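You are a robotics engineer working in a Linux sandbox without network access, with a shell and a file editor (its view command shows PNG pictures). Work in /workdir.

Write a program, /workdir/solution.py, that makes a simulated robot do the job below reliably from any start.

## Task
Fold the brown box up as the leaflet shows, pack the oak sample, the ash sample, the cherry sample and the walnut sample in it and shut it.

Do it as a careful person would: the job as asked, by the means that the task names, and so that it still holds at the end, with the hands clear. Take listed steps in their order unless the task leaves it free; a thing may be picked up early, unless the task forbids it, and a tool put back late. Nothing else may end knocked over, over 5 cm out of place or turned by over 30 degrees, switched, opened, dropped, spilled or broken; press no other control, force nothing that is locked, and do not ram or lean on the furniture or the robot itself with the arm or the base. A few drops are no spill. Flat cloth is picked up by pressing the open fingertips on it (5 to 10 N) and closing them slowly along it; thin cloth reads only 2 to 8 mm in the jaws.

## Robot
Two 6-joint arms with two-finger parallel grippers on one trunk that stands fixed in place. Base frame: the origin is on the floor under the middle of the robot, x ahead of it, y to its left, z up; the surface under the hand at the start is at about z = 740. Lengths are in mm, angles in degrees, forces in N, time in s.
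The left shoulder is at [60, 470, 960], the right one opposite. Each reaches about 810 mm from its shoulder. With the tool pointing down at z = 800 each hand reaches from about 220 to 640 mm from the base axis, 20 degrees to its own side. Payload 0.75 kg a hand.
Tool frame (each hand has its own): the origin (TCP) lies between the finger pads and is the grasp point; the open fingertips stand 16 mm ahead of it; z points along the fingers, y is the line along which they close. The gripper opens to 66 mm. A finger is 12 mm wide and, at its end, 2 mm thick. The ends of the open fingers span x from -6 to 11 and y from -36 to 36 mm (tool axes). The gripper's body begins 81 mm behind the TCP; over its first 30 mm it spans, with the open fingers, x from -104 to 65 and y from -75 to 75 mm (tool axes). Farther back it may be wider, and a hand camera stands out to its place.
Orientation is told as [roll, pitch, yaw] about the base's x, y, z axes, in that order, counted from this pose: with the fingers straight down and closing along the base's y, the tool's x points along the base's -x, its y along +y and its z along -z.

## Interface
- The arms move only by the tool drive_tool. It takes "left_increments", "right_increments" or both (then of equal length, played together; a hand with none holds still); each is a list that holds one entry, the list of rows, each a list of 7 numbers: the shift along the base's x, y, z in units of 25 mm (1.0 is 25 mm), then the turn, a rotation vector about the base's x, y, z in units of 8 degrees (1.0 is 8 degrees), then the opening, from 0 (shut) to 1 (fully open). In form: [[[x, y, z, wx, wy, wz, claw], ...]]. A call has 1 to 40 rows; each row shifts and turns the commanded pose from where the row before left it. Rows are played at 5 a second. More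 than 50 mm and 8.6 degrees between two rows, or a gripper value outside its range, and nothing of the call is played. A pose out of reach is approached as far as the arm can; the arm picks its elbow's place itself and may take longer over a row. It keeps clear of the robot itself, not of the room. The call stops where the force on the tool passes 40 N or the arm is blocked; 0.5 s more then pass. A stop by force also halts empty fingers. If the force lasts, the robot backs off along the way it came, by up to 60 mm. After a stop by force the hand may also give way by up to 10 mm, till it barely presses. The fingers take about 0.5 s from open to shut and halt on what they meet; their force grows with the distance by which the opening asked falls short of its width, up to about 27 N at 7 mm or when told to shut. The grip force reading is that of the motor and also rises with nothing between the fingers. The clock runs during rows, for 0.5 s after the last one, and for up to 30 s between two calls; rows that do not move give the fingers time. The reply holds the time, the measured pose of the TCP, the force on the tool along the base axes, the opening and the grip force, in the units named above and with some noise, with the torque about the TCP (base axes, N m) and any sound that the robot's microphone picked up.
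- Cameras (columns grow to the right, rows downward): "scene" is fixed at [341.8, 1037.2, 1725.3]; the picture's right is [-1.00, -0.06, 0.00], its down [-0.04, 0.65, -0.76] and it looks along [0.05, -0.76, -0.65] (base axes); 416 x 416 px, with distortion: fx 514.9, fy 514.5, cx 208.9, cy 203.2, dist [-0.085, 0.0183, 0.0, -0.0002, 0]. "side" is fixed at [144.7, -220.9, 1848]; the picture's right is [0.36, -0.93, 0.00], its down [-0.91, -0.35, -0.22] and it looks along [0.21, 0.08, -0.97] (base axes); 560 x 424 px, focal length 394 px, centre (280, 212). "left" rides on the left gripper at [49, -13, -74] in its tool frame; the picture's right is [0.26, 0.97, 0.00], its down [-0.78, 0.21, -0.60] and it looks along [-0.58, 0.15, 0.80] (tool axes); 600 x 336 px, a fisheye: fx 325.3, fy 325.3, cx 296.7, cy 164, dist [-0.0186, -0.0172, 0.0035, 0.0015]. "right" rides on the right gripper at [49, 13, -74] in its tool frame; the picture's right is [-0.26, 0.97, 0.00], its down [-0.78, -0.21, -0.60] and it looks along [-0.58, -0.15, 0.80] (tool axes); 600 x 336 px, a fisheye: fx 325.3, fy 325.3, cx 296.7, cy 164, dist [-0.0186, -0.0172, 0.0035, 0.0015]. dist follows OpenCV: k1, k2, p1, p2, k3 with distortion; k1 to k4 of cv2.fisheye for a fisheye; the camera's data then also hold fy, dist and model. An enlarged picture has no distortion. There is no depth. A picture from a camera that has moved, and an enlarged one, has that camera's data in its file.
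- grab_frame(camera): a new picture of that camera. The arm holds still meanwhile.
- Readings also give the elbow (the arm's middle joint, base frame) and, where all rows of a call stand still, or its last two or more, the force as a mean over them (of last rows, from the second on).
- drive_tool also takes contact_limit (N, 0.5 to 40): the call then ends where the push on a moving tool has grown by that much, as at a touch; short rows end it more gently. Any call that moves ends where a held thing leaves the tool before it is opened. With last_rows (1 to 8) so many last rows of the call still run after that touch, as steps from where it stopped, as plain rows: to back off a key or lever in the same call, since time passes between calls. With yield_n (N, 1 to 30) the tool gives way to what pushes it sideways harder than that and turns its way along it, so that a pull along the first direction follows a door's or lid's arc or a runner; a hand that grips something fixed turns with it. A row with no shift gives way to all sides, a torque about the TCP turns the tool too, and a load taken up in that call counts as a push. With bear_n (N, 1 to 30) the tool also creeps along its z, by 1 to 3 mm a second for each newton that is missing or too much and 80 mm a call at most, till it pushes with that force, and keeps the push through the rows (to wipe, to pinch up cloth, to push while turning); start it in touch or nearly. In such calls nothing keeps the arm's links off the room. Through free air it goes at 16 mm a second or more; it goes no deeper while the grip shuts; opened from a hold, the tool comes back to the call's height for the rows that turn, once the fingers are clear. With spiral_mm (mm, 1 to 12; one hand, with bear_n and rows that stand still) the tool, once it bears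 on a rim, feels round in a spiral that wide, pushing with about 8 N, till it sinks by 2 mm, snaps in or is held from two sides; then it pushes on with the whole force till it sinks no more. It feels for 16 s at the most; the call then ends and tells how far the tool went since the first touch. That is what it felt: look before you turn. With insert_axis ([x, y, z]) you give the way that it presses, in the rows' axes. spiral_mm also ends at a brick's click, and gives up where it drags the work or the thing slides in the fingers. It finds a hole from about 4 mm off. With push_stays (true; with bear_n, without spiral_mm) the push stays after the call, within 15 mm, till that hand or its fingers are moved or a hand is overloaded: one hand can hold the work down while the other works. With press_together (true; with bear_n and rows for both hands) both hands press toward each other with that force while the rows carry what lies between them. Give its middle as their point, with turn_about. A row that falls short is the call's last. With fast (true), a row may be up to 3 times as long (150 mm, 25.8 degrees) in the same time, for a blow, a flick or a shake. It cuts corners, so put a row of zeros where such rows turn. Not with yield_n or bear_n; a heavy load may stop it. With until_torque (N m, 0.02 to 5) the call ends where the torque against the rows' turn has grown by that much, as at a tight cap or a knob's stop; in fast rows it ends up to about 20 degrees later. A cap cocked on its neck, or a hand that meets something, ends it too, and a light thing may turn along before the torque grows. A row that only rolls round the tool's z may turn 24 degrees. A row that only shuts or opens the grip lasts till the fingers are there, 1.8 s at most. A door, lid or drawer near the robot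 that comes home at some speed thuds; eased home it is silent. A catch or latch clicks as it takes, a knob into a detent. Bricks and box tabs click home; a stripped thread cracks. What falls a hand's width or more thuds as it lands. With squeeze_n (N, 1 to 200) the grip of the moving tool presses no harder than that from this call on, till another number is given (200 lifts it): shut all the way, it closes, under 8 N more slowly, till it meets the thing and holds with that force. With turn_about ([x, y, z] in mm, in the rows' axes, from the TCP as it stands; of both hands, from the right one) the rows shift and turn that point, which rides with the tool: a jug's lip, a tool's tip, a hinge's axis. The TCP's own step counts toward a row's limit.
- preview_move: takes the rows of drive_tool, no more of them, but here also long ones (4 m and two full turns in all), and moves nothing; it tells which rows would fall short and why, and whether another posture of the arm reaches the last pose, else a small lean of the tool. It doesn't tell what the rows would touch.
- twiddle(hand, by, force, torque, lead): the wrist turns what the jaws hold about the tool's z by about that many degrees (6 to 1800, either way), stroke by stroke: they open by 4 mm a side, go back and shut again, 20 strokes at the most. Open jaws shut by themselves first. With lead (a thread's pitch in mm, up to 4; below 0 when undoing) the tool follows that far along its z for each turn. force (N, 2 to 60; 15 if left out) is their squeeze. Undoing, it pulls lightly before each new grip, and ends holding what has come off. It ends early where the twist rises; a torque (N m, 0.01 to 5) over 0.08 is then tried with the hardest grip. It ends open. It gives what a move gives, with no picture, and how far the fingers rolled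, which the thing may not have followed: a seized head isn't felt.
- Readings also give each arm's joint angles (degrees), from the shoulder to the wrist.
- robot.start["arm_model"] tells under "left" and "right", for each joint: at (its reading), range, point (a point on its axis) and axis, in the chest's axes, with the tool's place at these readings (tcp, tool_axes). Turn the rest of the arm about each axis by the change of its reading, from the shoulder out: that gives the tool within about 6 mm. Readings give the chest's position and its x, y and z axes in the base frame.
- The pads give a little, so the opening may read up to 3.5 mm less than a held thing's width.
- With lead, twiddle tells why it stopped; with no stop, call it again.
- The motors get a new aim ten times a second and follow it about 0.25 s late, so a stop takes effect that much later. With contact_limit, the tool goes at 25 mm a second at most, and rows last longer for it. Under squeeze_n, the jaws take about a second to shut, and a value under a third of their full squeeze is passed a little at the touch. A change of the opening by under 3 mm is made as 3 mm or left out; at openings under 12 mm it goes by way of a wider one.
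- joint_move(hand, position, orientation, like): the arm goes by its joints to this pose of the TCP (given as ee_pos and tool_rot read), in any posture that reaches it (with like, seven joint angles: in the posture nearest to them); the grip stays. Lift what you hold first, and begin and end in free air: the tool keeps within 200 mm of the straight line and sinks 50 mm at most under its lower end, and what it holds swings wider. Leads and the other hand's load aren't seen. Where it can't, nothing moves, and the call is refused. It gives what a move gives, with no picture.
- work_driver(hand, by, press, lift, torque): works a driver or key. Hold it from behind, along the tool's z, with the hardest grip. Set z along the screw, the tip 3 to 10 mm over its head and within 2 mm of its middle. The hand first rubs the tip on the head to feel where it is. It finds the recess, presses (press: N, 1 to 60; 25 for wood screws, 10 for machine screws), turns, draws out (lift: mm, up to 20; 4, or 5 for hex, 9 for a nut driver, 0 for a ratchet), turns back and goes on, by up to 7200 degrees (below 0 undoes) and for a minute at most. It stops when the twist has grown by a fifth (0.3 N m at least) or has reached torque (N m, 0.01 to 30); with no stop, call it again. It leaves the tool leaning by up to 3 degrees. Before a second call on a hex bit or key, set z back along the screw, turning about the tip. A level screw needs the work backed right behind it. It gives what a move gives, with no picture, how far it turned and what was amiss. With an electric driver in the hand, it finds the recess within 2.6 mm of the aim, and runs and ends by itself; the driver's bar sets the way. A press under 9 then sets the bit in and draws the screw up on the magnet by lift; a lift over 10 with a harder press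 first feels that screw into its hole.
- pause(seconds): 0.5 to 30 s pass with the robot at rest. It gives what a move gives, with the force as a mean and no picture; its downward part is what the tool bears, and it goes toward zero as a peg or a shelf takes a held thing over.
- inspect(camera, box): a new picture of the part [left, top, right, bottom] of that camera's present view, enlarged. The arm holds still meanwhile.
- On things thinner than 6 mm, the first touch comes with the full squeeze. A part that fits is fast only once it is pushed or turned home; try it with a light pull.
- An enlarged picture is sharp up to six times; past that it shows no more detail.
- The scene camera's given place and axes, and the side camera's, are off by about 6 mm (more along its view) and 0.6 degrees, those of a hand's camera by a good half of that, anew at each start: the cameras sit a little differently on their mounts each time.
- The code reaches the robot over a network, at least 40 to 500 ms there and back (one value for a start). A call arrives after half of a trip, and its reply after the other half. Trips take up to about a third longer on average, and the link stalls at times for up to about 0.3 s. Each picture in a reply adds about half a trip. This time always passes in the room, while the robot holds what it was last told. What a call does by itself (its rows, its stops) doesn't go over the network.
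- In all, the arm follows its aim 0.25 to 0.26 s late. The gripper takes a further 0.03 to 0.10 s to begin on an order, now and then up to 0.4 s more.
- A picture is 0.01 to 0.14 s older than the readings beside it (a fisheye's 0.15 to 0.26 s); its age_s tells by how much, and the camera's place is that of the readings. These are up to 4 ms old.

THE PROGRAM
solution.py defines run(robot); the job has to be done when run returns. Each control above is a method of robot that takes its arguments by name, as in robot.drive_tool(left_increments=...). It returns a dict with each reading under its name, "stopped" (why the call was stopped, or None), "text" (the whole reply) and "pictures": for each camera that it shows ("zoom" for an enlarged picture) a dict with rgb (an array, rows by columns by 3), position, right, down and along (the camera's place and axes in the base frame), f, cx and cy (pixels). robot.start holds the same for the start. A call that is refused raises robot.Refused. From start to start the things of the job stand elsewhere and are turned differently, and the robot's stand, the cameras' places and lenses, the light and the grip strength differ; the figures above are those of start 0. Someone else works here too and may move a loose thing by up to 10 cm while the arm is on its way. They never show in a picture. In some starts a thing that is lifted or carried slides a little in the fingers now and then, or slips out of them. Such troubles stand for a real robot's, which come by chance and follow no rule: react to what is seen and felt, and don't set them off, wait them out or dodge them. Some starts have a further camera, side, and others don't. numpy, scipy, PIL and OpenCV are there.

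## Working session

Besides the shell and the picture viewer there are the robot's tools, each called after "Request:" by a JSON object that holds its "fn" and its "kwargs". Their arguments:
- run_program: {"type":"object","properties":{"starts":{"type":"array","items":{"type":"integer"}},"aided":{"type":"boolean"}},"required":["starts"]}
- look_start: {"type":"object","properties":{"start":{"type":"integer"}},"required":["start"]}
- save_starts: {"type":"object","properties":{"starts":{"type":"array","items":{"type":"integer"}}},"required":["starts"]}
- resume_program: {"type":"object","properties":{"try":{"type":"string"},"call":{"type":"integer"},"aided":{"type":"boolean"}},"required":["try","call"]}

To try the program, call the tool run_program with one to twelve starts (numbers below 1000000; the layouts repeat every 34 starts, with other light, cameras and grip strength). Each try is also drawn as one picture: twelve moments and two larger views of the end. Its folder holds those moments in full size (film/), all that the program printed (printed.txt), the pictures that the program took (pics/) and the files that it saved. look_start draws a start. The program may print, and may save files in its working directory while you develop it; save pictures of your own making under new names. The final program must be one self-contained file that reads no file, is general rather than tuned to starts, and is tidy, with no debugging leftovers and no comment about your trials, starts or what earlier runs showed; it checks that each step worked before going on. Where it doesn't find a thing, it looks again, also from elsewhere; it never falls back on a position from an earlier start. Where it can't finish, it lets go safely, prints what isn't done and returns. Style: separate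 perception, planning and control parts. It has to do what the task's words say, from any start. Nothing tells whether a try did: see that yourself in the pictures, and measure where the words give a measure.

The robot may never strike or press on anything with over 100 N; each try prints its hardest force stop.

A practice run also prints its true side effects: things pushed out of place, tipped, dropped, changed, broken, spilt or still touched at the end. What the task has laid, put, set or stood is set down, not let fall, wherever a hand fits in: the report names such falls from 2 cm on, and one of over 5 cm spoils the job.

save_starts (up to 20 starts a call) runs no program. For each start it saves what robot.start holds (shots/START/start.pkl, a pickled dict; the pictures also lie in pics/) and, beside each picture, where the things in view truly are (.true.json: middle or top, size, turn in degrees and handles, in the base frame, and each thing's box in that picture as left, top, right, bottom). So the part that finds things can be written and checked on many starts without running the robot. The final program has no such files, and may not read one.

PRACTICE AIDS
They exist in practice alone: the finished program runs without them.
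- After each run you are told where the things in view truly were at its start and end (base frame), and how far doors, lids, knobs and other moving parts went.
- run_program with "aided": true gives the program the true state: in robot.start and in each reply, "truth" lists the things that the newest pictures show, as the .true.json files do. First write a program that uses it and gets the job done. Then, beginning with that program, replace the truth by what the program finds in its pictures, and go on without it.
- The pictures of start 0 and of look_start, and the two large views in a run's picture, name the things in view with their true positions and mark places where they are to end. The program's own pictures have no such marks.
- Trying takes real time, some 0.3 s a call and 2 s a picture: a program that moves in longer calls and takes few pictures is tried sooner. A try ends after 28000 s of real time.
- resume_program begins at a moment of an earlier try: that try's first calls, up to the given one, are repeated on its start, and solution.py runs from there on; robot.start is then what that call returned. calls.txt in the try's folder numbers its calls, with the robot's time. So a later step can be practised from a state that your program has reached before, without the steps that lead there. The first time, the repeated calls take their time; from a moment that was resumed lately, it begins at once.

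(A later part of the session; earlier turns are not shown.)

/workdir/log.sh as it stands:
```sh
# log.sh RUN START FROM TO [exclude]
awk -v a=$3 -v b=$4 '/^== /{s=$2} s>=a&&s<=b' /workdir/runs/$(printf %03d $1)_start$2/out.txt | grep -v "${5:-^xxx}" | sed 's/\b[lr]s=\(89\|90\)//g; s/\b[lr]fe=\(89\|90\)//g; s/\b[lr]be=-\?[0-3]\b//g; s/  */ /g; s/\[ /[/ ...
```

```bash
cd /workdir; W=200 ./log.sh 92 623068 22 22 | head -45; echo; W=200 ./log.sh 92 623068 13 13 | head -50
```

```text
== 22 lifting the lid real 986 oak[435, 96, 753]91/0 ash[438, 10, 753]-90/0 che[374, 95, 753]-88/0 wal[375, 10, 753]-90/0
809 lift_lid<attempt R[2 360 78] e[2 7 -2] F[-0 0 2] w39 lf=60 lbe=89 rbe=88 llw=102 rlw=102 iw=96 B(-2,3,0) 
 missing right 0.003 | 
 see right True [32. 129. 0.3 0.4] [406.4 64.8 180.7] [-1.2 0.1 0. ] B(-0,3,0)
812 lift_lid<attempt R[-1 319 18] e[-1 -3 1] F[-4 1 2] w39 lf=60 lbe=89 rbe=88 llw=102 rlw=102 iw=96 B(-0,3,0) 
812 settle<lift_lid R[1 321 17] e[1 -1 1] F[-4 1 1] w39 lf=60 lbe=89 rbe=88 llw=102 rlw=102 iw=96 B(-0,3,0) 
814 grip<lift_lid R[1 323 16] e[1 1 -1] F[-4 2 1] w2 lf=64 lbe=89 rbe=88 llw=102 rlw=102 iw=96 B(-0,3,0) 
815 lift<hold L[-2 159 27] e[2 -5 -6] F[2 2 -3] w66 lf=64 rbe=88 lbe=89 rlw=102 llw=102 iw=96 B(-0,3,0) 
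819 hold<hoist L[3 -33 99] e[3 -1 1] F[5 4 -2] w50 lf=64 wt=83 iw=96 fw=90 llw=102 rlw=102 lbe=89 B(-0,3,0) 
 missing left 0.010 | 
821 hold<hoist L[-1 -30 45] e[-1 2 -0] F[0 -0 2] w50 lf=64 wt=83 iw=96 fw=90 llw=102 rlw=102 lbe=89 B(-0,3,0) 
822 hold<hoist L[0 -33 27] e[0 -1 1] F[1 1 1] w50 lf=64 iw=96 wt=83 fw=90 llw=102 rlw=102 lbe=89 B(-0,3,0) 
823 hold<hoist L[-1 -34 23] e[-1 -2 -0] F[-4 -2 13] w50 lf=64 iw=96 wt=83 fw=90 llw=102 rlw=102 lbe=89 B(-0,3,0) 
824 hold<hoist L[-1 -34 22] e[-1 -2 -1] F[-2 -2 20] w50 lf=64 iw=96 wt=83 fw=90 llw=102 rlw=102 lbe=89 B(-0,3,0) 
832 hoist<lift_lid R[-3 188 216] e[-3 -1 -0] F[-7 6 -4] w2 lf=38 iw=96 wt=83 fw=90 l=5 llw=102 lbe=89 rlw=102 B(-1,3,-1) 
834 hoist<lift_lid R[3 280 142] e[3 0 2] F[6 -7 -2] w2 lf=50 iw=96 wt=83 fw=90 l=2 llw=102 rlw=102 lbe=89 B(1,4,0) 
837 hoist<lift_lid R[0 288 185] e[0 5 0] F[0 0 -2] w50 iw=96 wt=83 fw=90 lbe=89 rbe=88 bw=4 lf=52 rlw=102 B(1,4,0) 
838 lift<stand_over R[0 287 214] e[0 3 -0] F[-1 -0 -3] w50 iw=96 wt=83 fw=90 lbe=89 rbe=88 bw=4 lf=52 rlw=102 B(1,4,0) 
842 stand_over<see_lid R[-12 483 128] e[0 -2 -2] F[1 -2 1] w64 iw=96 wt=83 fw=90 lbe=89 rbe=88 bw=4 lf=52 l=-1 B(1,4,0) 
843 lift<stand_over L[1 -33 51] e[1 -1 -2] F[1 1 -3] w50 wt=83 iw=96 fw=90 lbe=89 rbe=88 bw=4 lf=52 l=-1 B(1,4,0) 
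850 stand_over<see_lid L[-1 -103 167] e[-1 -2 -2] F[3 3 -2] w65 wt=83 iw=96 fw=90 lf=52 lbe=89 rbe=88 rlw=102 bw=4 B(1,4,0) 
 fitting [{'back': 4, 'lid': 0, 'flap': 56}, {'back': 4, 'lid': 0, 'flap': 56}] | wt=83 iw=96 fw=90 lf=52 lbe=89 rbe=88 rlw=102 bw=4
 missing left 0.015 | 
 see left True [215. 251. 0.4 2.7] [404.8 61.3 181.7] [-1.6 -3.5 1. ] B(2,0,-1)
While lifting the lid: the back stays at only 4.0 degrees.
852 let_go<attempt L[3 -105 168] e[-0 -1 -1] F[-5 -4 -0] w65 wt=83 iw=96 fw=90 lf=52 lbe=89 rbe=88 rlw=102 bw=4 B(2,0,-1) 
853 grip<let_go L[3 -105 168] e[0 -0 -1] F[-4 -4 -0] w65 wt=83 iw=96 fw=90 lf=52 lbe=89 rbe=88 rlw=102 bw=4 B(2,0,-1) 
854 lift<let_go L[3 -105 177] e[-0 -1 -2] F[0 -1 -4] w65 wt=83 iw=96 fw=90 lf=52 lbe=89 rbe=88 rlw=102 l=-1 B(2,0,-1) 
855 let_go<attempt R[-22 482 127] e[-3 1 -3] F[-1 0 -3] w64 wt=83 iw=96 fw=90 lf=52 lbe=89 rbe=88 rlw=102 l=-1 B(2,0,-1) 
856 grip<let_go R[-22 482 127] e[-3 1 -3] F[-2 -1 -2] w64 wt=83 iw=96 fw=90 lf=52 lbe=89 rbe=88 rlw=102 l=-1 B(2,0,-1) 
857 lift<let_go R[-20 482 140] e[-2 1 0] F[-1 -0 -3] w64 wt=83 iw=96 fw=90 lf=52 lbe=89 rbe=88 rlw=102 bw=4 B(2,0,-1) 
860 stand_by<recover L[7 -357 130] e[1 2 0] F[5 1 -1] w65 R[-19 483 130] e[-0 2 0] F[1 -1 2] w64 lf=52 wt=83 rlw=102 fw=90 l=-1 llw=102 iw=96 bw=4 B(2,0,-1) 
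864 find_box<lay_out L[-62 -165 213] e[-1 -0 -1] F[-5 -3 -1] w65 R[-74 272 217] e[0 -2 -1] F[-4 2 -1] w64 wt=83 rlw=102 fw=90 lf=52 iw=96 l=-1 llw=102 rbe=88 bw=4 B(2,0,-1) 
 fitting [{'back': 4, 'lid': 0, 'flap': 56}, {'back': 4, 'lid': 0, 'flap': 56}] | wt=83 rlw=102 fw=90 lf=52 iw=96 l=-1 llw=102 rbe=88
 seek [405 61] -178 was [404.8 61.3 181.7] | wt=83 rlw=102 fw=90 lf=52 iw=96 l=-1 llw=102 rbe=88
 seek [405 61] -178 was [404.8 61.3 181.7] | wt=83 rlw=102 fw=90 lf=52 iw=96 l=-1 llw=102 rbe=88
 fitting [{'back': 4, 'lid': 0, 'flap': 56}, {'back': 4, 'lid': 0, 'flap': 56}] | wt=83 rlw=102 fw=90 lf=52 iw=96 l=-1 llw=102 rbe=88
 seek [405 61] -178 was [404.8 61.3 -178.3] | wt=83 rlw=102 fw=90 lf=52 iw=96 l=-1 llw=102 rbe=88
 seek [405 61] -178 was [404.8 61.3 -178.3] | wt=83 rlw=102 fw=90 lf=52 iw=96 l=-1 llw=102 rbe=88
 fitting [{'back': 4, 'lid': 0, 'flap': 56}, {'back': 4, 'lid': 0, 'flap': 56}] | wt=83 rlw=102 fw=90 lf=52 iw=96 l=-1 llw=102 rbe=88
 seek [405 61] -178 was [404.8 61.3 -178.3] | wt=83 rlw=102 fw=90 lf=52 iw=96 l=-1 llw=102 rbe=88
 seek [405 61] -178 was [404.8 61.3 -178.3] | wt=83 rlw=102 fw=90 lf=52 iw=96 l=-1 llw=102 rbe=88
 see left True [122. 436. 0.2 1.2] [405.1 61.2 -178.6] [0.3 -0.1 -0.2] B(2,0,-0)
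 see right True [244. 436. 0.4 1.7] [405.1 61.3 -178.4] [-0. 0.1 0.2] B(2,0,-1)
875 hold<hold_lid L[2 159 116] e[2 -1 3] F[-4 -5 1] w65 bw=4 lbe=89 rbe=88 l=-1 llw=102 rlw=102 lf=52 wt=83 B(2,0,-1) 

== 13 raising the back wall real 515 oak[490, 362, 750]-153/0 ash[432, -440, 750]-91/0 che[378, 518, 750]39/0 wal[601, -368, 750]-98/0
412 raise_back<attempt R[-1 488 128] e[1 1 -2] F[5 -2 -2] w65 wt=83 fw=90 iw=96 ls=91 rbe=88 lbe=89 B(2,5,0) 
414 lift<hold L[-3 -91 82] e[-1 -3 -1] F[1 1 -4] w51 wt=83 fw=90 iw=96 ls=91 rbe=88 lbe=89 B(2,5,0) 
418 hold<hold_lid L[-2 159 115] e[-2 -1 2] F[-5 -8 1] w66 rbe=88 lbe=89 ls=91 wt=83 B(2,5,0) 
 missing left 0.000 | 
420 hold<hold_lid L[1 162 27] e[1 2 2] F[-3 -2 1] w66 lbe=89 rbe=88 ls=91 iw=96 B(2,5,0) 
421 hold<hold_lid L[1 159 6] e[1 -1 -0] F[-4 -5 3] w66 lbe=89 rbe=88 ls=91 iw=96 B(2,5,0) 
422 hold<hold_lid L[0 159 0] e[0 -1 -3] F[-3 -5 14] w66 lbe=89 rbe=88 ls=91 iw=96 B(2,5,0) 
423 hold<hold_lid L[1 159 -0] e[1 -1 -3] F[-2 -3 27] w66 lbe=89 rbe=88 ls=91 iw=96 B(2,5,0) 
426 nip<get_behind R[1 310 43] e[1 -2 -0] F[0 1 2] w51 lbe=89 rbe=88 ls=91 iw=96 B(2,5,0) 
 missing right 0.000 | 
 see right True [49. 79. 0.1 0.8] [404.9 64.8 179.5] [0.6 -2. -0.2] B(1,3,1)
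428 nip<get_behind R[-0 313 7] e[-0 2 -0] F[1 -2 3] w51 lbe=89 rbe=88 ls=91 iw=96 B(1,3,1) 
429 settle<nip R[1 314 7] e[1 2 -0] F[-1 1 2] w51 lbe=89 rbe=88 ls=91 iw=96 B(1,3,1) 
430 settle<nip R[-2 312 6] e[-2 1 -1] F[-3 2 1] w51 lbe=89 rbe=88 ls=91 iw=96 B(1,3,1) 
432 nip<get_behind R[-2 306 2] e[-2 3 -1] F[-6 13 12] w51 lbe=89 rbe=88 ls=91 iw=96 B(1,3,1) 
433 nip<get_behind R[-2 306 2] e[-2 1 -1] F[1 12 29] w51 lbe=89 rbe=88 ls=91 iw=96 B(1,3,1) 
439 grip<nip R[-2 306 2] e[-2 1 -1] F[0 12 26] w51 lbe=89 rbe=88 ls=91 iw=96 B(1,3,1) 
445 roll<nip R[-3 304 2] e[-3 -1 -1] F[-4 15 27] w48 lf=34 lbe=89 rbe=88 ls=91 iw=96 B(1,3,1) 
448 nip<get_behind R[2 304 6] e[2 -0 1] F[4 -2 -4] w66 lf=12 lbe=89 rbe=88 ls=91 iw=96 B(1,3,1) 
449 get_behind<raise_back R[-1 357 3] e[-1 3 3] F[-6 14 13] w64 lf=12 lbe=89 rbe=88 ls=91 iw=96 B(1,3,1) 
451 get_behind<raise_back R[-1 343 25] e[-1 5 2] F[-2 12 4] w66 lf=49 lbe=89 rbe=88 ls=91 iw=96 B(1,3,1) 
456 raise_back<attempt R[1 325 15] e[1 1 -0] F[-0 0 2] w3 lf=53 lbe=89 rbe=88 ls=91 iw=96 B(1,3,1) 
457 lift<hold L[-0 156 27] e[0 -2 -6] F[4 5 -3] w66 lf=52 rbe=88 lbe=89 ls=91 iw=96 B(1,3,1) 
461 hold<hoist L[3 -47 75] e[3 -2 -3] F[-1 0 2] w51 lf=52 wt=83 iw=96 fw=90 ls=91 B(1,2,-0) 
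 missing left 0.006 | 
463 hold<hoist L[0 -46 26] e[0 -1 1] F[-0 0 2] w51 lf=51 iw=96 wt=83 fw=90 ls=91 lbe=89 B(1,2,-0) 
464 hold<hoist L[-0 -44 7] e[-0 1 1] F[1 1 2] w51 lf=51 iw=96 fw=90 wt=83 ls=91 lbe=89 B(1,2,-0) 
465 hold<hoist L[-1 -45 2] e[-1 -0 -1] F[-1 -2 14] w51 lf=51 iw=96 fw=90 wt=83 ls=91 rbe=88 B(1,2,-0) 
466 hold<hoist L[-1 -45 2] e[-1 -0 -1] F[-1 -3 24] w51 lf=51 iw=96 fw=90 wt=83 ls=91 rbe=88 B(1,2,-0) 
474 hoist<raise_back R[-2 73 240] e[-2 1 1] F[-9 11 -8] w4 lf=-9 iw=96 fw=90 wt=83 ls=91 l=7 bw=89 B(0,3,-0) 
478 hoist<raise_back R[2 268 166] e[2 1 3] F[7 -5 -2] w3 lf=20 iw=96 fw=90 wt=83 ls=91 l=1 rbe=88 B(1,4,1) 
481 hoist<raise_back R[0 290 204] e[0 4 0] F[-0 1 -2] w50 iw=96 fw=90 wt=83 lf=14 ls=91 rbe=88 lbe=89 B(1,4,1) 
482 lift<stand_over R[0 291 231] e[0 5 -3] F[-1 0 -3] w50 iw=96 fw=90 wt=83 ls=91 lf=14 rbe=88 lbe=89 B(1,4,1) 
485 stand_over<see_lid R[-1 486 129] e[-0 1 -1] F[1 -0 1] w66 iw=96 fw=90 wt=83 ls=91 rbe=88 lbe=89 bw=31 B(1,4,1) 
487 lift<stand_over L[-2 -45 29] e[-2 0 -4] F[1 0 -2] w51 iw=96 wt=83 fw=90 ls=91 rbe=88 lbe=89 bw=31 B(1,4,1) 
494 stand_over<see_lid L[-1 -101 166] e[-1 0 -3] F[0 2 -3] w66 wt=83 iw=96 fw=90 lf=14 ls=91 lbe=89 rbe=88 B(1,4,1) 
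 fitting [{'back': 32, 'lid': 0, 'flap': 15}, {'back': 32, 'lid': 0, 'flap': 15}] | wt=83 iw=96 fw=90 lf=14 ls=91 lbe=89 rbe=88 bw=31
 missing left 0.005 | 
 see left True [170. 230. 0.2 2.6] [404.4 62.1 179.9] [-0.5 -2.7 0.4] B(2,1,0)
498 raise_back<attempt L[-4 -359 131] e[1 -1 1] F[5 -0 -0] w66 lf=14 wt=83 fw=90 iw=96 ls=91 bw=31 B(2,1,0) 
```

```bash
cd /workdir; W=200 ./log.sh 92 759574 2 3 | head -90
```

```text
== 2 laying the blank out real 116 oak[430, 376, 750]-134/0 ash[352, -419, 750]23/0 che[520, 313, 750]-19/0 wal[514, -386, 750]-170/0
105 find_box<lay_out L[-23 325 165] e[-1 -1 -3] F[1 -3 -1] w65 R[-106 -124 170] e[-2 1 2] F[2 2 -1] w65 B(-4,-3,-1) 
 missing left 0.000 | 
 missing right 0.004 | 
 see left True [232. 346. 0.1 1. ] [422.5 -117.6 13. ] [0.5 -0.6 0.1] B(-4,-2,-1)
 see right True [298. 369. 0.1 0.8] [422.4 -117.5 13. ] [-0.2 0.1 -0. ] B(-4,-3,-1)
109 slide<drag R[1 -81 16] e[1 -1 -1] F[-2 -2 2] w0 L[-1 272 17] e[-1 2 -0] F[-1 2 2] w0 B(-4,-3,-1) oak[430, 376, 750]-134/0 ash[352, -419, 750]23/0 che[520, 313, 750]-19/0 wal[514, -386, 750]-170/0
110 slide<drag R[2 -82 1] e[2 -2 -2] F[-0 -1 12] w0 L[-3 273 2] e[-3 3 -1] F[-4 9 13] w0 B(-4,-3,-1) oak[430, 376, 750]-134/0 ash[352, -419, 750]23/0 che[520, 313, 750]-19/0 wal[514, -386, 750]-170/0
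113 slide<drag R[-29 -22 2] e[-0 0 -1] F[-3 -6 8] w0 L[41 324 2] e[3 3 -1] F[-0 -4 4] w0 B(-9,42,-9) oak[430, 376, 750]-134/0 ash[352, -419, 750]23/0 che[520, 313, 750]-19/0 wal[514, -386, 750]-170/0
115 slide<drag R[-29 -21 33] e[-0 2 -0] F[-0 1 -3] w0 L[43 322 33] e[5 1 -0] F[0 0 -3] w0 B(-9,42,-9) oak[430, 376, 750]-134/0 ash[352, -419, 750]23/0 che[520, 313, 750]-19/0 wal[514, -386, 750]-170/0
118 find_box<lay_out L[-43 266 170] e[2 0 2] F[-1 0 -3] w66 R[-50 -150 172] e[1 1 4] F[4 4 0] w66 B(7,-13,2) 
 missing left 0.028 | 
 missing right 0.032 | 
 see left True [218. 335. 0.1 1.2] [405.9 -75.5 4.5] [8.9 -9.5 2.5] B(-2,-3,-1)
 see right True [267. 362. 0.2 0.3] [405.8 -75.6 4.5] [-0.1 -0.1 0. ] B(-2,-3,-1)
122 slide<drag R[2 -80 15] e[2 -0 -2] F[-0 -1 2] w0 L[-1 269 17] e[-1 -1 -0] F[-2 0 2] w0 B(-2,-3,-1) oak[430, 376, 750]-134/0 ash[352, -419, 750]23/0 che[520, 313, 750]-19/0 wal[514, -386, 750]-170/0
124 slide<drag R[-2 -81 1] e[-2 -1 -2] F[-3 -4 15] w0 L[-3 272 2] e[-3 2 -1] F[-5 5 16] w0 B(-2,-3,-1) oak[430, 376, 750]-134/0 ash[352, -419, 750]23/0 che[520, 313, 750]-19/0 wal[514, -386, 750]-170/
126 slide<drag R[-19 -65 1] e[-4 2 -2] F[5 -1 3] w0 L[5 286 2] e[0 3 -1] F[2 -5 5] w0 B(-8,9,-4) oak[430, 376, 750]-134/0 ash[352, -419, 750]23/0 che[520, 313, 750]-19/0 wal[514, -386, 750]-170/0
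128 slide<drag R[-19 -64 31] e[-4 2 -2] F[-0 0 -2] w0 L[7 285 34] e[2 2 1] F[0 -1 -3] w0 B(-8,10,-4) oak[430, 376, 750]-134/0 ash[352, -419, 750]23/0 che[520, 313, 750]-19/0 wal[514, -386, 750]-170/0
131 find_box<lay_out L[-45 266 167] e[-0 0 -1] F[0 0 -3] w66 R[-53 -151 169] e[-2 -1 1] F[5 4 -1] w66 B(0,0,-1) 
 missing left 0.001 | 
 missing right 0.005 | 
 see left True [212. 342. 0.1 0.7] [398.9 -63.2 1.8] [1.9 2.8 -0.2] B(-2,-3,-1)
 see right True [256. 341. 0.2 0.3] [398.9 -63.4 1.9] [0. -0.1 0. ] B(-2,-3,-1)
== 3 raising the far side real 160 oak[430, 376, 750]-134/0 ash[352, -419, 750]23/0 che[520, 313, 750]-19/0 wal[514, -386, 750]-170/0
137 hold<hold_floor L[3 71 80] e[3 -1 2] F[-1 -0 2] w50 B(-2,-3,-1) 
 missing left 0.000 | 
139 hold<hold_floor L[-2 73 25] e[-2 1 -0] F[-3 4 1] w50 B(-2,-3,-1) 
140 hold<hold_floor L[0 71 6] e[0 -1 0] F[-3 2 2] w50 B(-2,-3,-1) 
142 hold<hold_floor L[1 71 4] e[1 -1 1] F[-4 6 18] w49 B(-2,-4,-1) 
143 hold<hold_floor L[1 71 4] e[1 -1 1] F[-8 9 30] w49 B(-2,-4,-1) 
149 nip<get_behind R[83 -53 44] e[2 2 1] F[1 1 1] w63 B(-2,-4,-1) 
 missing right 0.002 | 
 see right True [89. 119. 0.1 1.5] [401.9 -61.3 1.7] [2.9 2.1 -0.2] B(-5,-6,-1)
151 nip<get_behind R[82 -55 9] e[1 -0 2] F[-8 -5 2] w63 B(-4,-6,-1) 
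152 settle<nip R[80 -54 5] e[-0 1 -2] F[8 5 -2] w63 B(-4,-6,-1) 
154 settle<nip R[79 -56 4] e[-2 -1 -3] F[11 8 -3] w63 B(-4,-6,-1) 
155 settle<nip R[80 -56 7] e[-0 -1 0] F[1 1 -3] w63 B(-4,-6,-1) 
156 nip<get_behind R[72 -56 1] e[-1 -1 -2] F[16 4 3] w64 B(-4,-6,-1) 
158 nip<get_behind R[72 -56 1] e[-1 -1 -2] F[-1 -8 23] w64 B(-4,-6,-1) 
164 grip<nip R[73 -56 1] e[-1 -1 -2] F[7 -4 24] w62 B(-4,-6,-1) 
170 roll<nip R[65 -57 -4] e[-9 -2 -7] F[11 0 18] w37 rs=12 B(-6,-7,-2) 
172 lift<nip R[66 -54 20] e[-7 1 -3] F[-0 0 -2] w40 rs=12 B(-6,-7,-2) 
175 nip<get_behind R[82 -54 45] e[2 1 2] F[3 2 1] w61 rs=12 B(-5,-7,-2) 
 missing right 0.003 | 
 see right True [90. 129. 0.2 1. ] [401.1 -63.4 1.1] [-0.7 -2.1 -0.6] B(-4,-5,-1)
177 nip<get_behind R[80 -55 10] e[-0 0 3] F[0 0 0] w61 rs=12 B(-4,-5,-1) 
178 settle<nip R[81 -55 8] e[0 -0 1] F[-10 -5 1] w61 rs=12 B(-4,-5,-1) 
180 nip<get_behind R[70 -54 2] e[-2 1 -1] F[14 3 5] w62 rs=12 B(-4,-5,-1) 
182 nip<get_behind R[71 -55 2] e[-2 0 -1] F[3 -7 28] w61 rs=12 B(-4,-5,-1) 
188 grip<nip R[74 -55 1] e[0 0 -2] F[3 -7 29] w56 rs=12 B(-4,-5,-1) 
195 roll<nip R[76 -58 0] e[2 -3 -3] F[18 4 18] w44 rs=44 B(-8,-5,-2) 
196 lift<nip R[74 -58 17] e[0 -3 -6] F[2 2 -2] w41 rs=21 B(-9,-5,-3) 
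199 nip<get_behind R[80 -56 43] e[-0 -1 0] F[-8 -6 1] w61 rs=20 B(-9,-5,-3) 
 missing right 0.031 | 
 see right True [52. 136. 0.2 2.3] [397. -64.5 -0.6] [-4.1 -1.1 -1.7] B(-5,-5,-1)
202 nip<get_behind R[79 -56 6] e[-1 -1 -1] F[-3 -1 2] w61 rs=20 B(-5,-5,-1) 
204 nip<get_behind R[70 -55 2] e[-3 0 -1] F[12 1 5] w65 rs=20 B(-5,-5,-1) 
205 nip<get_behind R[69 -55 2] e[-4 0 -1] F[-6 -12 28] w64 rs=20 B(-5,-5,-1) 
211 grip<nip R[73 -55 1] e[-0 0 -2] F[7 -3 28] w51 rs=21 B(-5,-5,-0) 
218 roll<nip R[75 -56 1] e[2 -1 -2] F[18 6 18] w46 rs=56 B(-6,-5,-1) 
220 lift<nip R[73 -58 19] e[-0 -3 -4] F[4 2 -3] w41 rs=28 B(-6,-5,-1) 
222 nip<get_behind R[79 -56 43] e[-1 -1 0] F[-8 -6 1] w61 rs=28 B(-6,-5,-1) 
 missing right 0.013 | 
 see right True [53. 131. 0.1 1. ] [395.3 -64.4 -1.4] [-1.7 0.1 -0.8] B(-4,-5,-1)
225 nip<get_behind R[81 -55 9] e[1 -0 2] F[-0 0 0] w61 rs=28 B(-4,-6,-1) 
226 nip<get_behind R[70 -56 2] e[-3 -1 -1] F[11 1 5] w62 rs=28 B(-4,-6,-1) 
228 nip<get_behind R[70 -56 2] e[-4 -1 -1] F[-0 -9 26] w61 rs=28 B(-4,-6,-1) 
230 grip<nip R[71 -55 2] e[-3 -0 -1] F[0 -9 24] w44 rs=32 B(-4,-6,-1) 
237 roll<nip R[73 -56 -1] e[-1 -1 -4] F[17 4 17] w38 rs=73 B(-5,-6,-2) 
238 lift<nip R[71 -57 14] e[-3 -2 -9] F[4 3 -6] w41 rs=64 B(-5,-6,-2) 
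241 nip<get_behind R[80 -56 44] e[-1 -1 1] F[-8 -5 1] w61 rs=37 B(-5,-6,-2) 
While raising the far side: the side+ does not come off the table.
242 let_go<attempt R[80 -56 44] e[-1 -1 1] F[-8 -5 1] w61 rs=37 B(-5,-6,-2) 
244 grip<let_go R[81 -55 44] e[0 -0 1] F[-9 -5 0] w66 rs=37 B(-5,-6,-2) 
246 lift<let_go R[80 -56 92] e[-1 -1 -3] F[5 4 -2] w66 rs=37 B(-5,-6,-2) 
248 let_go<attempt L[-1 68 5] e[-1 -5 2] F[-2 0 5] w49 rs=37 B(-5,-6,-2) 
249 grip<let_go L[-2 67 5] e[-2 -6 2] F[0 -1 2] w64 rs=37 B(-0,-7,-2) 
251 lift<let_go L[-4 69 89] e[-3 -4 -3] F[1 -1 -2] w64 rs=37 B(-0,-6,-2) 
257 stand_by<recover L[-8 484 129] e[-0 -0 -1] F[4 -1 -1] w64 R[13 -356 127] e[-0 -1 -3] F[5 1 -2] w66 rs=37 B(-0,-6,-2) 
260 find_box<lay_out L[-51 263 167] e[-2 0 -1] F[-3 4 -1] w64 R[-50 -153 167] e[-3 1 -1] F[-3 -3 -1] w66 B(-0,-6,-2) 
 missing left 0.006 | 
 missing right 0.003 | 
 see left True [168. 331. 0.1 0.4] [398. -66.2 -1.7] [2.7 -1.8 -0.3] B(-3,-4,-1)
 see right True [178. 362. 0.1 0.9] [397.7 -66.5 -1.7] [-0.4 -0.3 -0. ] B(-3,-4,-1)
265 hold<hold_floor L[4 72 81] e[4 0 3] F[-2 0 2] w52 rs=37 B(-3,-4,-1) 
 missing left 0.000 | 
267 hold<hold_floor L[-0 72 26] e[-0 -0 1] F[-3 4 2] w52 rs=37 B(-3,-4,-1) 
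268 hold<hold_floor L[1 69 8] e[1 -3 2] F[-1 2 4] w52 rs=37 B(-3,-4,-1) 
270 settle<hold L[-1 72 5] e[-1 -0 -1] F[-3 2 3] w52 rs=37 B(-3,-4,-1) 
```

```bash
cd /workdir; for s in 479264 585293; do echo "## $s"; W=190 ./log.sh 92 $s 2 2 "missing\|see " | grep -B5 -A2 "^STOP" | cut -c1-150; done; for s in 306497 632052 892547 859386; do echo "## $s"; grep -B2 -A1 "^STOP.*held" runs/092_start$s/out.txt | cut -c1-150; done; echo "## 859386 flap"; W=150 ./log.sh 92 859386 21 21 "missing\|see " | head -24
```

```text
## 479264
== 2 laying the blank out real 88 oak[438, 375, 750]166/0 ash[284, -401, 750]49/0 che[660, 391, 750]11/0 wal[548, -415, 750]-151/0
72 find_box<lay_out L[1 269 170] e[0 1 2] F[-0 -0 -3] w65 R[-50 -150 168] e[0 -0 -0] F[-4 -3 -1] w65 B(7,-0,1) 
76 slide<drag R[1 -79 19] e[1 1 2] F[1 0 2] w0 L[0 271 17] e[0 1 0] F[-1 -1 2] w0 B(7,-1,1) oak[438, 375, 750]166/0 ash[284, -401, 750]49/0 che[660, 3
77 slide<drag R[-4 -83 2] e[-4 -3 -1] F[-1 -0 17] w0 L[1 272 4] e[1 2 1] F[1 1 20] w0 B(7,-1,1) oak[438, 375, 750]166/0 ash[284, -401, 750]49/0 che[66
STOP stopped in row 5 (left hand): the force on the tool passed its limit at 40 N (the readings are from after the stop); the commanded pose is now th
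78 slide<drag R[8 -87 2] e[0 0 0] F[6 1 4] w0 L[10 268 5] e[0 0 0] F[4 -3 3] w0 B(15,-4,1) oak[438, 375, 750]166/0 ash[284, -401, 750]49/0 che[660, 39
While laying the blank out: stopped in row 5 (left hand): the force on the tool passed its limit at 40 N (the readings are from after the stop); the c
## 585293
== 2 laying the blank out real 101 oak[486, 413, 750]110/0 ash[489, -353, 750]-165/0 che[396, 368, 750]-17/0 wal[447, -456, 750]121/0
82 find_box<lay_out L[-67 -207 167] e[-0 -1 -1] F[-3 -2 -1] w65 R[3 262 169] e[1 -0 1] F[2 -3 -1] w65 B(-7,-0,-1) 
86 slide<drag L[2 -77 21] e[2 3 4] F[0 0 2] w0 R[-1 270 15] e[-1 -0 -2] F[1 -1 1] w0 B(-7,-0,-1) oak[486, 413, 750]110/0 ash[489, -353, 750]-165/0 che
87 slide<drag L[-3 -81 3] e[-3 -1 -0] F[-2 -1 17] w0 R[-0 272 2] e[-0 2 -1] F[-0 3 16] w0 B(-7,-0,-1) oak[486, 413, 750]110/0 ash[489, -353, 750]-165/
STOP stopped in row 4 (right hand): the force on the tool passed its limit at 40 N (the readings are from after the stop); the commanded pose is now t
88 slide<drag L[1 -88 5] e[0 0 0] F[-4 -5 2] w0 R[4 266 2] e[0 0 0] F[2 -3 1] w0 B(-3,-6,-1) oak[486, 413, 750]110/0 ash[489, -353, 750]-165/0 che[396
While laying the blank out: stopped in row 4 (right hand): the force on the tool passed its limit at 40 N (the readings are from after the stop); the 
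## 306497
628 take<pack L[86 425 7] e[-1 -0 -1] F[-1 1 1] w65 lf=6 wt=87 fw=89 iw=92 bw=31 rbe=90 B(-6,-9,-1)  oak[474, 354, 750]-15/0 ash[508, -339, 750]17/0 c
629 grip<take L[86 425 7] e[-1 -0 -1] F[-1 -0 4] w45 lf=6 wt=87 fw=89 iw=92 bw=31 rbe=90 B(-6,-9,-1)  oak[473, 352, 750]-15/0 ash[508, -339, 750]17/0 
STOP stopped in row 4 (left hand): the held thing left the tool; the commanded pose is now the measured one []
630 pack<attempt L[87 425 37] e[0 0 0] F[2 1 -3] w0 lf=6 wt=87 fw=89 iw=92 bw=31 rbe=90 B(-6,-9,-1)  
## 632052
360 roll_front<attempt R[-0 -96 43] e[-0 -0 1] F[-2 -5 -0] w64 iw=1 wt=56 fw=84 lfe=89 rfe=89 rbe=-10 lbe=-12 rs=86 ls=81 B(-2,0,1)  
361 roll_front<attempt R[1 -94 41] e[1 -0 1] F[-4 -4 4] w60 iw=2 wt=56 fw=86 rfe=89 lfe=91 rbe=-10 lbe=-12 rs=86 ls=81 B(-2,0,1)  
STOP stopped in row 4 (right hand): the held thing left the tool; the commanded pose is now the measured one []
366 roll_front<attempt R[1 -96 39] e[1 -2 -1] F[-5 -4 2] w51 iw=4 wt=74 fw=83 rfe=89 lfe=92 rbe=-10 lbe=-12 rs=86 ls=84 B(-2,1,1)  
## 892547
359 roll_front<attempt R[-0 -97 36] e[-0 -4 -4] F[-5 -4 7] w47 iw=22 wt=92 fw=86 rfe=89 lfe=90 lbe=-5 rbe=-33 rs=90 ls=90 B(4,-2,-0)  
360 roll_front<attempt R[-1 -96 30] e[-1 -2 -4] F[-4 -3 5] w44 iw=33 wt=91 fw=87 rfe=89 lfe=89 lbe=-5 rbe=-33 rs=90 ls=90 B(4,-2,-0)  
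STOP stopped in row 3 (right hand): the held thing left the tool; the commanded pose is now the measured one []
363 roll_front<attempt R[-0 -94 23] e[-0 -1 -2] F[4 1 0] w36 iw=38 wt=97 fw=88 rfe=90 lfe=90 lbe=-5 rbe=-33 rs=90 ls=90 B(4,-2,-0)  
STOP stopped in row 3 (right hand): the held thing left the tool; the commanded pose is now the measured one []
367 roll_front<attempt R[1 -94 17] e[1 -1 -1] F[0 1 1] w27 iw=55 fw=89 wt=97 rfe=90 lfe=90 lbe=-5 rbe=-33 rs=90 ls=90 B(4,-2,-0)  
## 859386
277 grip<nip R[-72 -60 -0] e[2 -5 -3] F[-11 -1 27] w62 ls=10 rbe=-7 rs=84 B(1,3,-0)  
283 roll<nip R[-78 -60 -3] e[-5 -5 -6] F[-16 -4 24] w46 ls=42 rbe=-7 rs=84 B(2,3,-0)  
STOP stopped in row 5 (right hand): the held thing left the tool; the commanded pose is now the measured one []
288 lift<nip R[-75 -55 21] e[-1 0 -2] F[3 4 -2] w41 ls=18 rbe=-7 rs=84 B(2,3,-0)  
--
514 roll_front<attempt R[-1 -96 30] e[-1 -3 -4] F[-3 -5 7] w42 iw=33 wt=89 fw=86 lfe=89 rfe=89 rbe=-7 lbe=-13 ls=90 rs=90 B(-0,-1,-0)  
516 roll_front<attempt R[-0 -95 23] e[-0 -2 -3] F[1 1 5] w35 iw=36 wt=98 fw=89 lfe=90 rfe=90 rbe=-7 lbe=-13 rs=90 ls=90 B(-0,-1,-0)  
STOP stopped in row 3 (right hand): the held thing left the tool; the commanded pose is now the measured one []
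520 roll_front<attempt R[1 -94 16] e[1 -1 -2] F[2 2 1] w27 iw=52 fw=89 wt=97 rfe=90 lfe=90 rbe=-7 lbe=-13 rs=90 ls=90 B(1,-1,-0)  
## 859386 flap
== 21 folding the flap real 1190 oak[430, -15, 753]90/0 ash[431, -95, 753]90/0 che[368, -13, 753]89/0 wal[370, -93, 753]-91/0
1010 nip<get_behind L[1 310 43] e[1 -2 0] F[0 -0 2] w52 lf=4 rbe=86 lbe=88 llw=102 rlw=103 iw=89 B(-4,1,-0) 
1013 nip<get_behind L[-1 311 6] e[-1 -1 -1] F[-1 -0 2] w52 lf=4 rbe=86 lbe=88 llw=102 rlw=103 iw=89 B(-2,-1,-0) 
1015 nip<get_behind L[-0 306 3] e[-0 2 0] F[-6 14 18] w49 lf=4 rbe=86 lbe=88 llw=102 rlw=103 iw=89 B(-2,-1,-0) 
1016 nip<get_behind L[-0 306 3] e[-0 1 -0] F[-1 12 28] w50 lf=4 rbe=86 lbe=88 llw=102 rlw=103 iw=89 B(-2,-1,-0) 
1022 grip<nip L[-0 305 3] e[-0 1 -0] F[-1 14 28] w49 lf=4 rbe=86 lbe=88 llw=102 rlw=103 iw=89 B(-2,-1,-0) 
1028 roll<nip L[-0 305 3] e[-0 0 -0] F[-1 12 24] w46 lf=37 rbe=86 lbe=88 llw=102 rlw=103 iw=89 B(-1,-2,-0) 
1030 nip<get_behind L[0 304 4] e[0 -1 -1] F[4 -3 -3] w66 lf=5 rbe=86 lbe=88 llw=102 rlw=103 iw=89 B(-1,-2,-0) 
1032 get_behind<fold_up L[1 365 4] e[1 11 4] F[-14 22 27] w62 lf=5 rbe=86 lbe=88 llw=102 rlw=103 iw=89 B(-1,-2,-0) 
1035 get_behind<fold_up L[1 335 37] e[1 18 5] F[-10 18 22] w66 lf=60 rbe=86 lbe=88 rlw=103 llw=102 iw=89 B(-1,-2,-0) 
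STOP stopped in row 3 (left hand): the force on the tool passed its limit at 53 N (the readings are from after the stop); the commanded pose is now th
1037 sweep<fold_up L[6 295 42] e[0 1 -0] F[1 -1 2] w66 lf=51 rbe=86 lbe=88 rlw=103 llw=102 iw=89 B(-1,-3,-0) 
While folding the flap: stopped in row 3 (left hand): the force on the tool passed its limit at 53 N (the readings are from after the stop); the comma
1038 let_go<attempt L[6 295 42] e[0 1 -0] F[0 -1 1] w66 lf=51 rbe=86 lbe=88 rlw=103 llw=102 iw=89 B(-1,-3,-0) 
1040 grip<let_go L[5 295 42] e[0 1 -1] F[1 -1 2] w66 lf=51 rbe=86 lbe=88 rlw=103 llw=102 iw=89 B(-1,-3,-0) 
1041 lift<let_go L[1 298 87] e[-4 5 -8] F[0 1 -2] w66 lf=51 rbe=86 lbe=88 rlw=103 llw=102 iw=89 B(-1,-3,-0) 
1043 let_go<attempt R[-3 158 -3] e[0 -3 -6] F[4 5 -2] w66 rbe=86 lbe=88 lf=51 llw=102 rlw=103 iw=89 B(-1,-3,-0) 
1044 grip<let_go R[-3 158 -3] e[0 -2 -6] F[4 4 -3] w66 rbe=86 lbe=88 lf=51 llw=102 rlw=103 iw=89 B(-1,-3,-0) 
1046 lift<let_go R[-5 158 91] e[-1 -2 -8] F[-0 -1 -3] w66 lf=51 lbe=88 rbe=86 rlw=103 llw=102 wt=90 B(-1,-3,-0) 
1053 stand_by<recover L[-3 486 123] e[-4 4 -7] F[3 -1 -2] w66 R[-4 -357 124] e[-1 1 -6] F[6 1 -1] w66 lf=51 wt=90 fw=89 llw=102 rlw=103 iw=89 B(-1,-3,
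1056 find_box<lay_out L[-58 274 204] e[-1 1 -1] F[-5 3 -1] w66 R[-63 -165 213] e[-0 -2 -1] F[-4 -4 -2] w66 wt=90 llw=102 lf=51 fw=89 iw=89 rlw=103 B(-
 fitting [{'back': 0, 'lid': 0, 'flap': 56}, {'back': 0, 'lid': 0, 'flap': 56}] | wt=90 llw=102 lf=51 fw=89 iw=89 rlw=103 lbe=88
 seek [401 -62] 0 was [401.2 -62.1 0.3] | wt=90 llw=102 lf=51 fw=89 iw=89 rlw=103 lbe=88
 seek [401 -62] 0 was [401.2 -62.1 0.3] | wt=90 llw=102 lf=51 fw=89 iw=89 rlw=103 lbe=88
```

```bash
cd /workdir; echo "## 479264 flap"; W=150 ./log.sh 92 479264 21 21 "missing" | head -32; echo "## 892547 ear"; W=150 ./log.sh 92 892547 11 11 "missing" | head -24; grep -n "def crease_angle" -A22 src/20_vision.py; grep -n "def raise_back" -A22 src_bak_run90/60_job.py; grep -n "def lifting_aim" -A12 src_bak_run90/40_planning.py
```

```text
## 479264 flap
== 21 folding the flap real 994 oak[427, -10, 753]94/0 ash[432, -91, 753]-86/0 che[365, -11, 753]-86/0 wal[371, -97, 753]-86/0
849 nip<get_behind L[-3 311 43] e[-3 -0 -0] F[-0 0 2] w50 lf=4 lbe=88 rbe=92 rlw=102 llw=102 iw=94 B(4,2,0) 
 see left True [63. 100. 0.2 0.9] [395.3 -61.8 3.4] [-1.1 2.5 -0.1] B(5,-0,1)
851 nip<get_behind L[0 311 7] e[0 -0 -0] F[1 -1 1] w50 lf=4 lbe=88 rbe=92 rlw=102 llw=102 iw=94 B(5,-0,1) 
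854 nip<get_behind L[-1 310 4] e[-1 7 1] F[-6 18 20] w48 lf=4 lbe=88 rbe=92 rlw=102 llw=102 iw=94 B(5,-0,1) 
854 nip<get_behind L[-0 310 4] e[-0 6 1] F[-1 17 26] w48 lf=4 lbe=88 rbe=92 rlw=102 llw=102 iw=94 B(5,-0,1) 
860 grip<nip L[-1 308 4] e[-1 3 1] F[-3 16 24] w43 lf=4 lbe=88 rbe=92 rlw=102 llw=102 iw=94 B(5,-0,1) 
866 roll<nip L[-0 310 4] e[-0 6 1] F[-7 19 29] w42 lf=34 lbe=88 rbe=92 rlw=102 llw=102 iw=94 B(5,-0,1) 
869 nip<get_behind L[1 305 5] e[1 0 -0] F[3 -2 -4] w66 lf=4 lbe=88 rbe=92 rlw=102 llw=102 iw=94 B(5,-0,1) 
870 get_behind<fold_up L[2 365 5] e[2 11 5] F[-13 24 28] w62 lf=4 lbe=88 rbe=92 rlw=102 llw=102 iw=94 B(5,-0,1) 
873 get_behind<fold_up L[-6 303 33] e[-6 -13 1] F[-3 3 2] w66 lf=4 llw=102 lbe=88 rbe=92 rlw=102 iw=94 B(5,-1,1) 
874 sweep<fold_up L[4 312 30] e[4 3 -1] F[-2 2 2] w66 lf=4 lbe=88 rbe=92 rlw=102 llw=102 iw=94 B(5,-1,1) 
875 sweep<fold_up L[4 312 30] e[4 3 -1] F[-1 2 1] w66 lf=4 lbe=88 rbe=92 rlw=102 llw=102 iw=94 B(5,-1,1) 
876 sweep<fold_up L[2 311 29] e[2 3 -2] F[-3 3 2] w66 lf=4 lbe=88 rbe=92 rlw=102 llw=102 iw=94 B(5,-1,1) 
877 sweep<fold_up L[3 310 29] e[3 3 -2] F[-4 3 2] w66 lf=4 lbe=88 rlw=102 rbe=92 llw=102 iw=94 B(5,-1,1) 
878 sweep<fold_up L[3 310 29] e[3 3 -2] F[-2 4 2] w66 lf=4 lbe=88 rlw=102 rbe=92 llw=102 iw=94 B(5,-1,1) 
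880 sweep<fold_up L[9 351 21] e[9 13 -1] F[3 -2 -2] w66 lf=4 lbe=88 rbe=92 rlw=102 llw=102 iw=94 B(5,-1,1) 
881 lift<sweep L[7 352 75] e[7 13 -3] F[-0 -1 -4] w66 lf=4 lbe=88 rbe=92 rlw=102 llw=102 iw=94 B(5,-1,1) 
883 withdraw<fold_up L[6 288 90] e[6 14 -3] F[-3 3 1] w66 lbe=88 rbe=92 rlw=102 llw=102 lf=4 iw=94 B(5,-1,1) 
 see left True [54. 118. 0.3 1.2] [398.2 -63.8 3.8] [2.9 -2. 0.4] B(2,1,0)
 fitting [{'flap': 4}, {'flap': 8}] | lbe=88 rbe=92 rlw=102 llw=102 lf=4 iw=94
886 nip<get_behind L[9 323 40] e[9 12 -3] F[1 -1 2] w50 lf=4 lbe=88 rbe=92 rlw=102 llw=102 iw=94 B(2,1,0) 
 see left True [56. 85. 0.1 1.3] [394.5 -62.6 3.6] [-3.7 1.2 -0.2] B(5,-1,0)
888 nip<get_behind L[-2 311 7] e[-2 -1 -0] F[0 0 2] w50 lf=4 lbe=88 rbe=92 rlw=102 llw=102 iw=94 B(5,-1,0) 
890 nip<get_behind L[-3 310 4] e[-3 7 1] F[-7 17 20] w47 lf=4 lbe=88 rbe=92 rlw=102 llw=102 iw=94 B(5,-1,0) 
890 nip<get_behind L[-3 310 4] e[-3 5 1] F[-2 16 25] w47 lf=4 lbe=88 rbe=92 rlw=102 llw=102 iw=94 B(5,-1,0) 
896 grip<nip L[-3 308 4] e[-3 3 1] F[-3 16 25] w43 lf=4 lbe=88 rbe=92 rlw=102 llw=102 iw=94 B(5,-1,0) 
903 roll<nip L[-2 310 4] e[-2 6 1] F[-6 18 24] w42 lf=34 lbe=88 rbe=92 rlw=102 llw=102 iw=94 B(5,-1,0) 
905 nip<get_behind L[2 305 6] e[2 1 1] F[3 -2 -2] w66 lf=4 lbe=88 rbe=92 rlw=102 llw=102 iw=94 B(5,-1,0) 
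907 get_behind<fold_up L[-0 365 5] e[-0 11 5] F[-12 23 29] w62 lf=4 lbe=88 rbe=92 rlw=102 llw=102 iw=94 B(5,-1,0) 
909 get_behind<fold_up L[-5 307 33] e[-5 -9 1] F[-4 4 2] w66 lf=4 llw=102 lbe=88 rbe=92 rlw=102 iw=94 B(5,-2,0) 
910 sweep<fold_up L[-0 310 31] e[-0 1 0] F[-3 4 0] w66 lf=4 lbe=88 rbe=92 llw=102 rlw=102 iw=94 B(5,-2,0) 
## 892547 ear
== 11 folding the far back ear real 531 oak[425, 358, 750]-84/0 ash[641, -370, 750]140/0 che[522, 314, 750]161/0 wal[272, -443, 750]115/0
403 lift<hold L[-3 72 27] e[-1 0 -6] F[3 -4 -4] w51 wt=90 iw=90 fw=89 lbe=-5 rbe=-33 B(3,-1,-0) 
408 hold<hold_roll L[41 483 127] e[-3 1 -3] F[4 -1 -0] w66 wt=90 iw=90 fw=89 rbe=-33 B(3,-1,-0) 
415 hold<hold_roll R[-1 -87 128] e[-1 1 -0] F[5 2 -2] w50 wt=90 fw=89 iw=90 rbe=-33 B(3,-1,-0) 
417 hold<hold_roll R[-1 -87 75] e[-1 1 0] F[0 2 3] w50 wt=90 fw=89 iw=90 rbe=-33 B(3,-1,-0) 
418 hold<hold_roll R[-1 -89 55] e[-1 -1 -1] F[-4 -2 3] w50 wt=90 fw=89 iw=90 rbe=-33 B(3,-1,-0) 
419 hold<hold_roll R[-1 -88 51] e[-1 0 -2] F[-2 -2 10] w50 wt=90 fw=90 iw=90 lfe=91 rbe=-33 B(4,-0,-0) 
420 hold<hold_roll R[-1 -88 50] e[-1 0 -3] F[-4 -1 16] w50 wt=90 fw=90 iw=90 rbe=-33 B(4,-0,-0) 
426 fold_ear<fold_back_ear L[129 110 68] e[-0 -4 1] F[-2 2 1] w44 wt=90 fw=90 iw=90 rbe=-33 B(4,-0,-0) 
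 see left False [0 0 0 0] [392. -64.1 4.2] [0. 0. 0.] B(4,-0,-0)
 see left True [35. 150. 0.2 0.8] [392.6 -56.5 1.4] [0.6 7.7 -2.8] B(3,-8,3)
438 fold_ear<fold_back_ear L[65 57 22] e[4 5 2] F[-4 6 0] w44 wt=90 fw=90 iw=90 rbe=-33 lbe=-5 B(3,-8,3) 
442 fold_ear<fold_back_ear L[56 128 69] e[1 8 -3] F[1 0 -3] w44 wt=90 fw=90 iw=90 rbe=-33 B(3,-8,3) 
 ear_angle back ear+ -18 | wt=90 fw=90 iw=90 rbe=-33 
While folding the far back ear: the back ear+ stays at only -18 degrees.
443 let_go<attempt L[57 127 69] e[2 8 -3] F[1 0 -3] w44 wt=90 fw=90 iw=90 rbe=-33 B(3,-8,3) 
444 grip<let_go L[58 126 70] e[3 7 -1] F[0 -1 -3] w58 wt=90 fw=90 iw=90 rbe=-33 B(3,-8,3) 
445 lift<let_go L[56 126 86] e[1 6 -4] F[-0 1 -3] w58 wt=90 fw=90 iw=90 rbe=-33 B(3,-8,3) 
447 let_go<attempt R[4 -95 51] e[0 0 -2] F[-1 -0 2] w50 wt=90 fw=89 iw=90 rbe=-33 B(4,-8,3) 
448 grip<let_go R[4 -96 51] e[0 -0 -2] F[0 0 1] w64 wt=90 fw=89 iw=90 rbe=-33 B(5,-8,3) 
450 lift<let_go R[5 -96 97] e[1 -1 1] F[2 1 -3] w64 wt=90 fw=89 iw=90 rbe=-33 B(4,-8,3) 
454 stand_by<recover L[21 479 129] e[2 3 -1] F[4 -2 -1] w64 R[-1 -363 132] e[0 0 2] F[5 1 -1] w64 wt=90 fw=89 iw=90 B(4,-8,3) 
458 find_box<lay_out L[-48 268 166] e[-3 2 -2] F[-3 3 -1] w64 R[-63 -164 209] e[-1 -1 -5] F[-4 -3 -1] w64 wt=90 fw=89 iw=90 lbe=-5 B(4,-8,3) 
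 see left True [172. 343. 0.2 1.3] [392.1 -60.9 4.2] [-0.5 -4.5 2.8] B(5,-3,-0)
297:    def crease_angle(self, view, name, top=112):
298-        """The highest angle of a crease that fits the box's outline in a picture."""
299-        return self.fitting([view], [{name: angle} for angle in range(0, top + 1, 2)])[-1][name]
300-
301-    def ear_angle(self, view, name):
302-        """An ear is seen against card: this is the angle at which its rim lies on the strongest edges."""
303-        camera, points, runs = self.camera_in_box(view), RIMS[name][0].mean(0), RIMS[name][1][0]
304-        free = (np.abs(points[:, 1]) > FLOOR_Y + 15) & runs.any(1)
305-
306-        def strength(angle):
307-            pose = panel_poses({**self.angles, name: angle})[name]
308-            pixels = view.project(pose @ points[free], camera)
309-            along = view.project(pose @ (points + runs)[free], camera) - pixels
310-            across = along[:, ::-1] * vec(1, -1) / (np.linalg.norm(along, axis=1, keepdims=True) + 1e-6)
311-            colour = view.sample(pixels[:, None] + np.arange(-6, 7, 3)[:, None] * across[:, None])
312-            steps = np.abs(np.diff(np.log(colour + 10), axis=1)).max(2).sum(1)
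313-            lit = colour.max(2).min(1) > 22
314-            return np.minimum(steps[lit], 0.8).sum() / (lit.sum() + 6)
315-
316-        return max(range(-45, 124, 3), key=strength)
618:    def raise_back(self):
619-        """Folds the back wall up against the ears, with the lid. Let go, they lean back half way."""
620-        rig, arm = self.rig, self.aft
621-        rig.travel({arm: lifting_aim(self.gape, 40, 70).placed(self.survey.box)})
622-        self.hold(self.fore, pressing(vec(0, -45, 0), -Y, 10, 14))
623-        if self.gape < 12:
624-            self.lift_lid()
625-        self.swing(100, 1)
626-        rig.robot.pause(seconds=5)
627-        self.move(arm, *[swinging_aim(angle).copy(push=(0, 0, 0)) for angle in np.linspace(100, 25, 12)],
628-                  swinging_aim(25).copy(push=(0, 0, 0), shift=45 * opening_out(33)), speed=1.4)
629-        self.angles["back"] = 35
630-        self.withdraw(arm, 0, 70, 40)
631-        self.see_lid()
632-        self.confirm("back", self.angles["back"], 24)
633-        rig.travel({self.fore: standing_by(self.fore.hand)})
634-
635-    def lower_lid(self):
636-        """Swings the lid over the box until its wings are inside, and keeps it there."""
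637-        bent = self.angles["lid"]
638-        middle = float(np.clip(102 + bent, 134, 149))
639-        if self.gape < 140:
640-            self.hold_roll()
376:def lifting_aim(back, opening, gap=0.0):
377-    """The jaws on the folded flap, with the back wall at this angle."""
378-    lid = min(back / 2, 9.0)
379-    along = 64 + 0.6 * (back + lid)
380-    tip = on_lid(back, lid, LID, along - back - lid, 17 + gap)
381-    return fingertip(tip, leaning(upright(-X), Y, 90 - along), opening, push=min(back / 10, 1.5) * opening_out(back + lid))
382-
383-
384-# From this angle on, the lid's crease counts as bent.
385-BENT = 15.0
386-
387-
388-def swinging_aim(angle, flip=1, bent=0.0):
```

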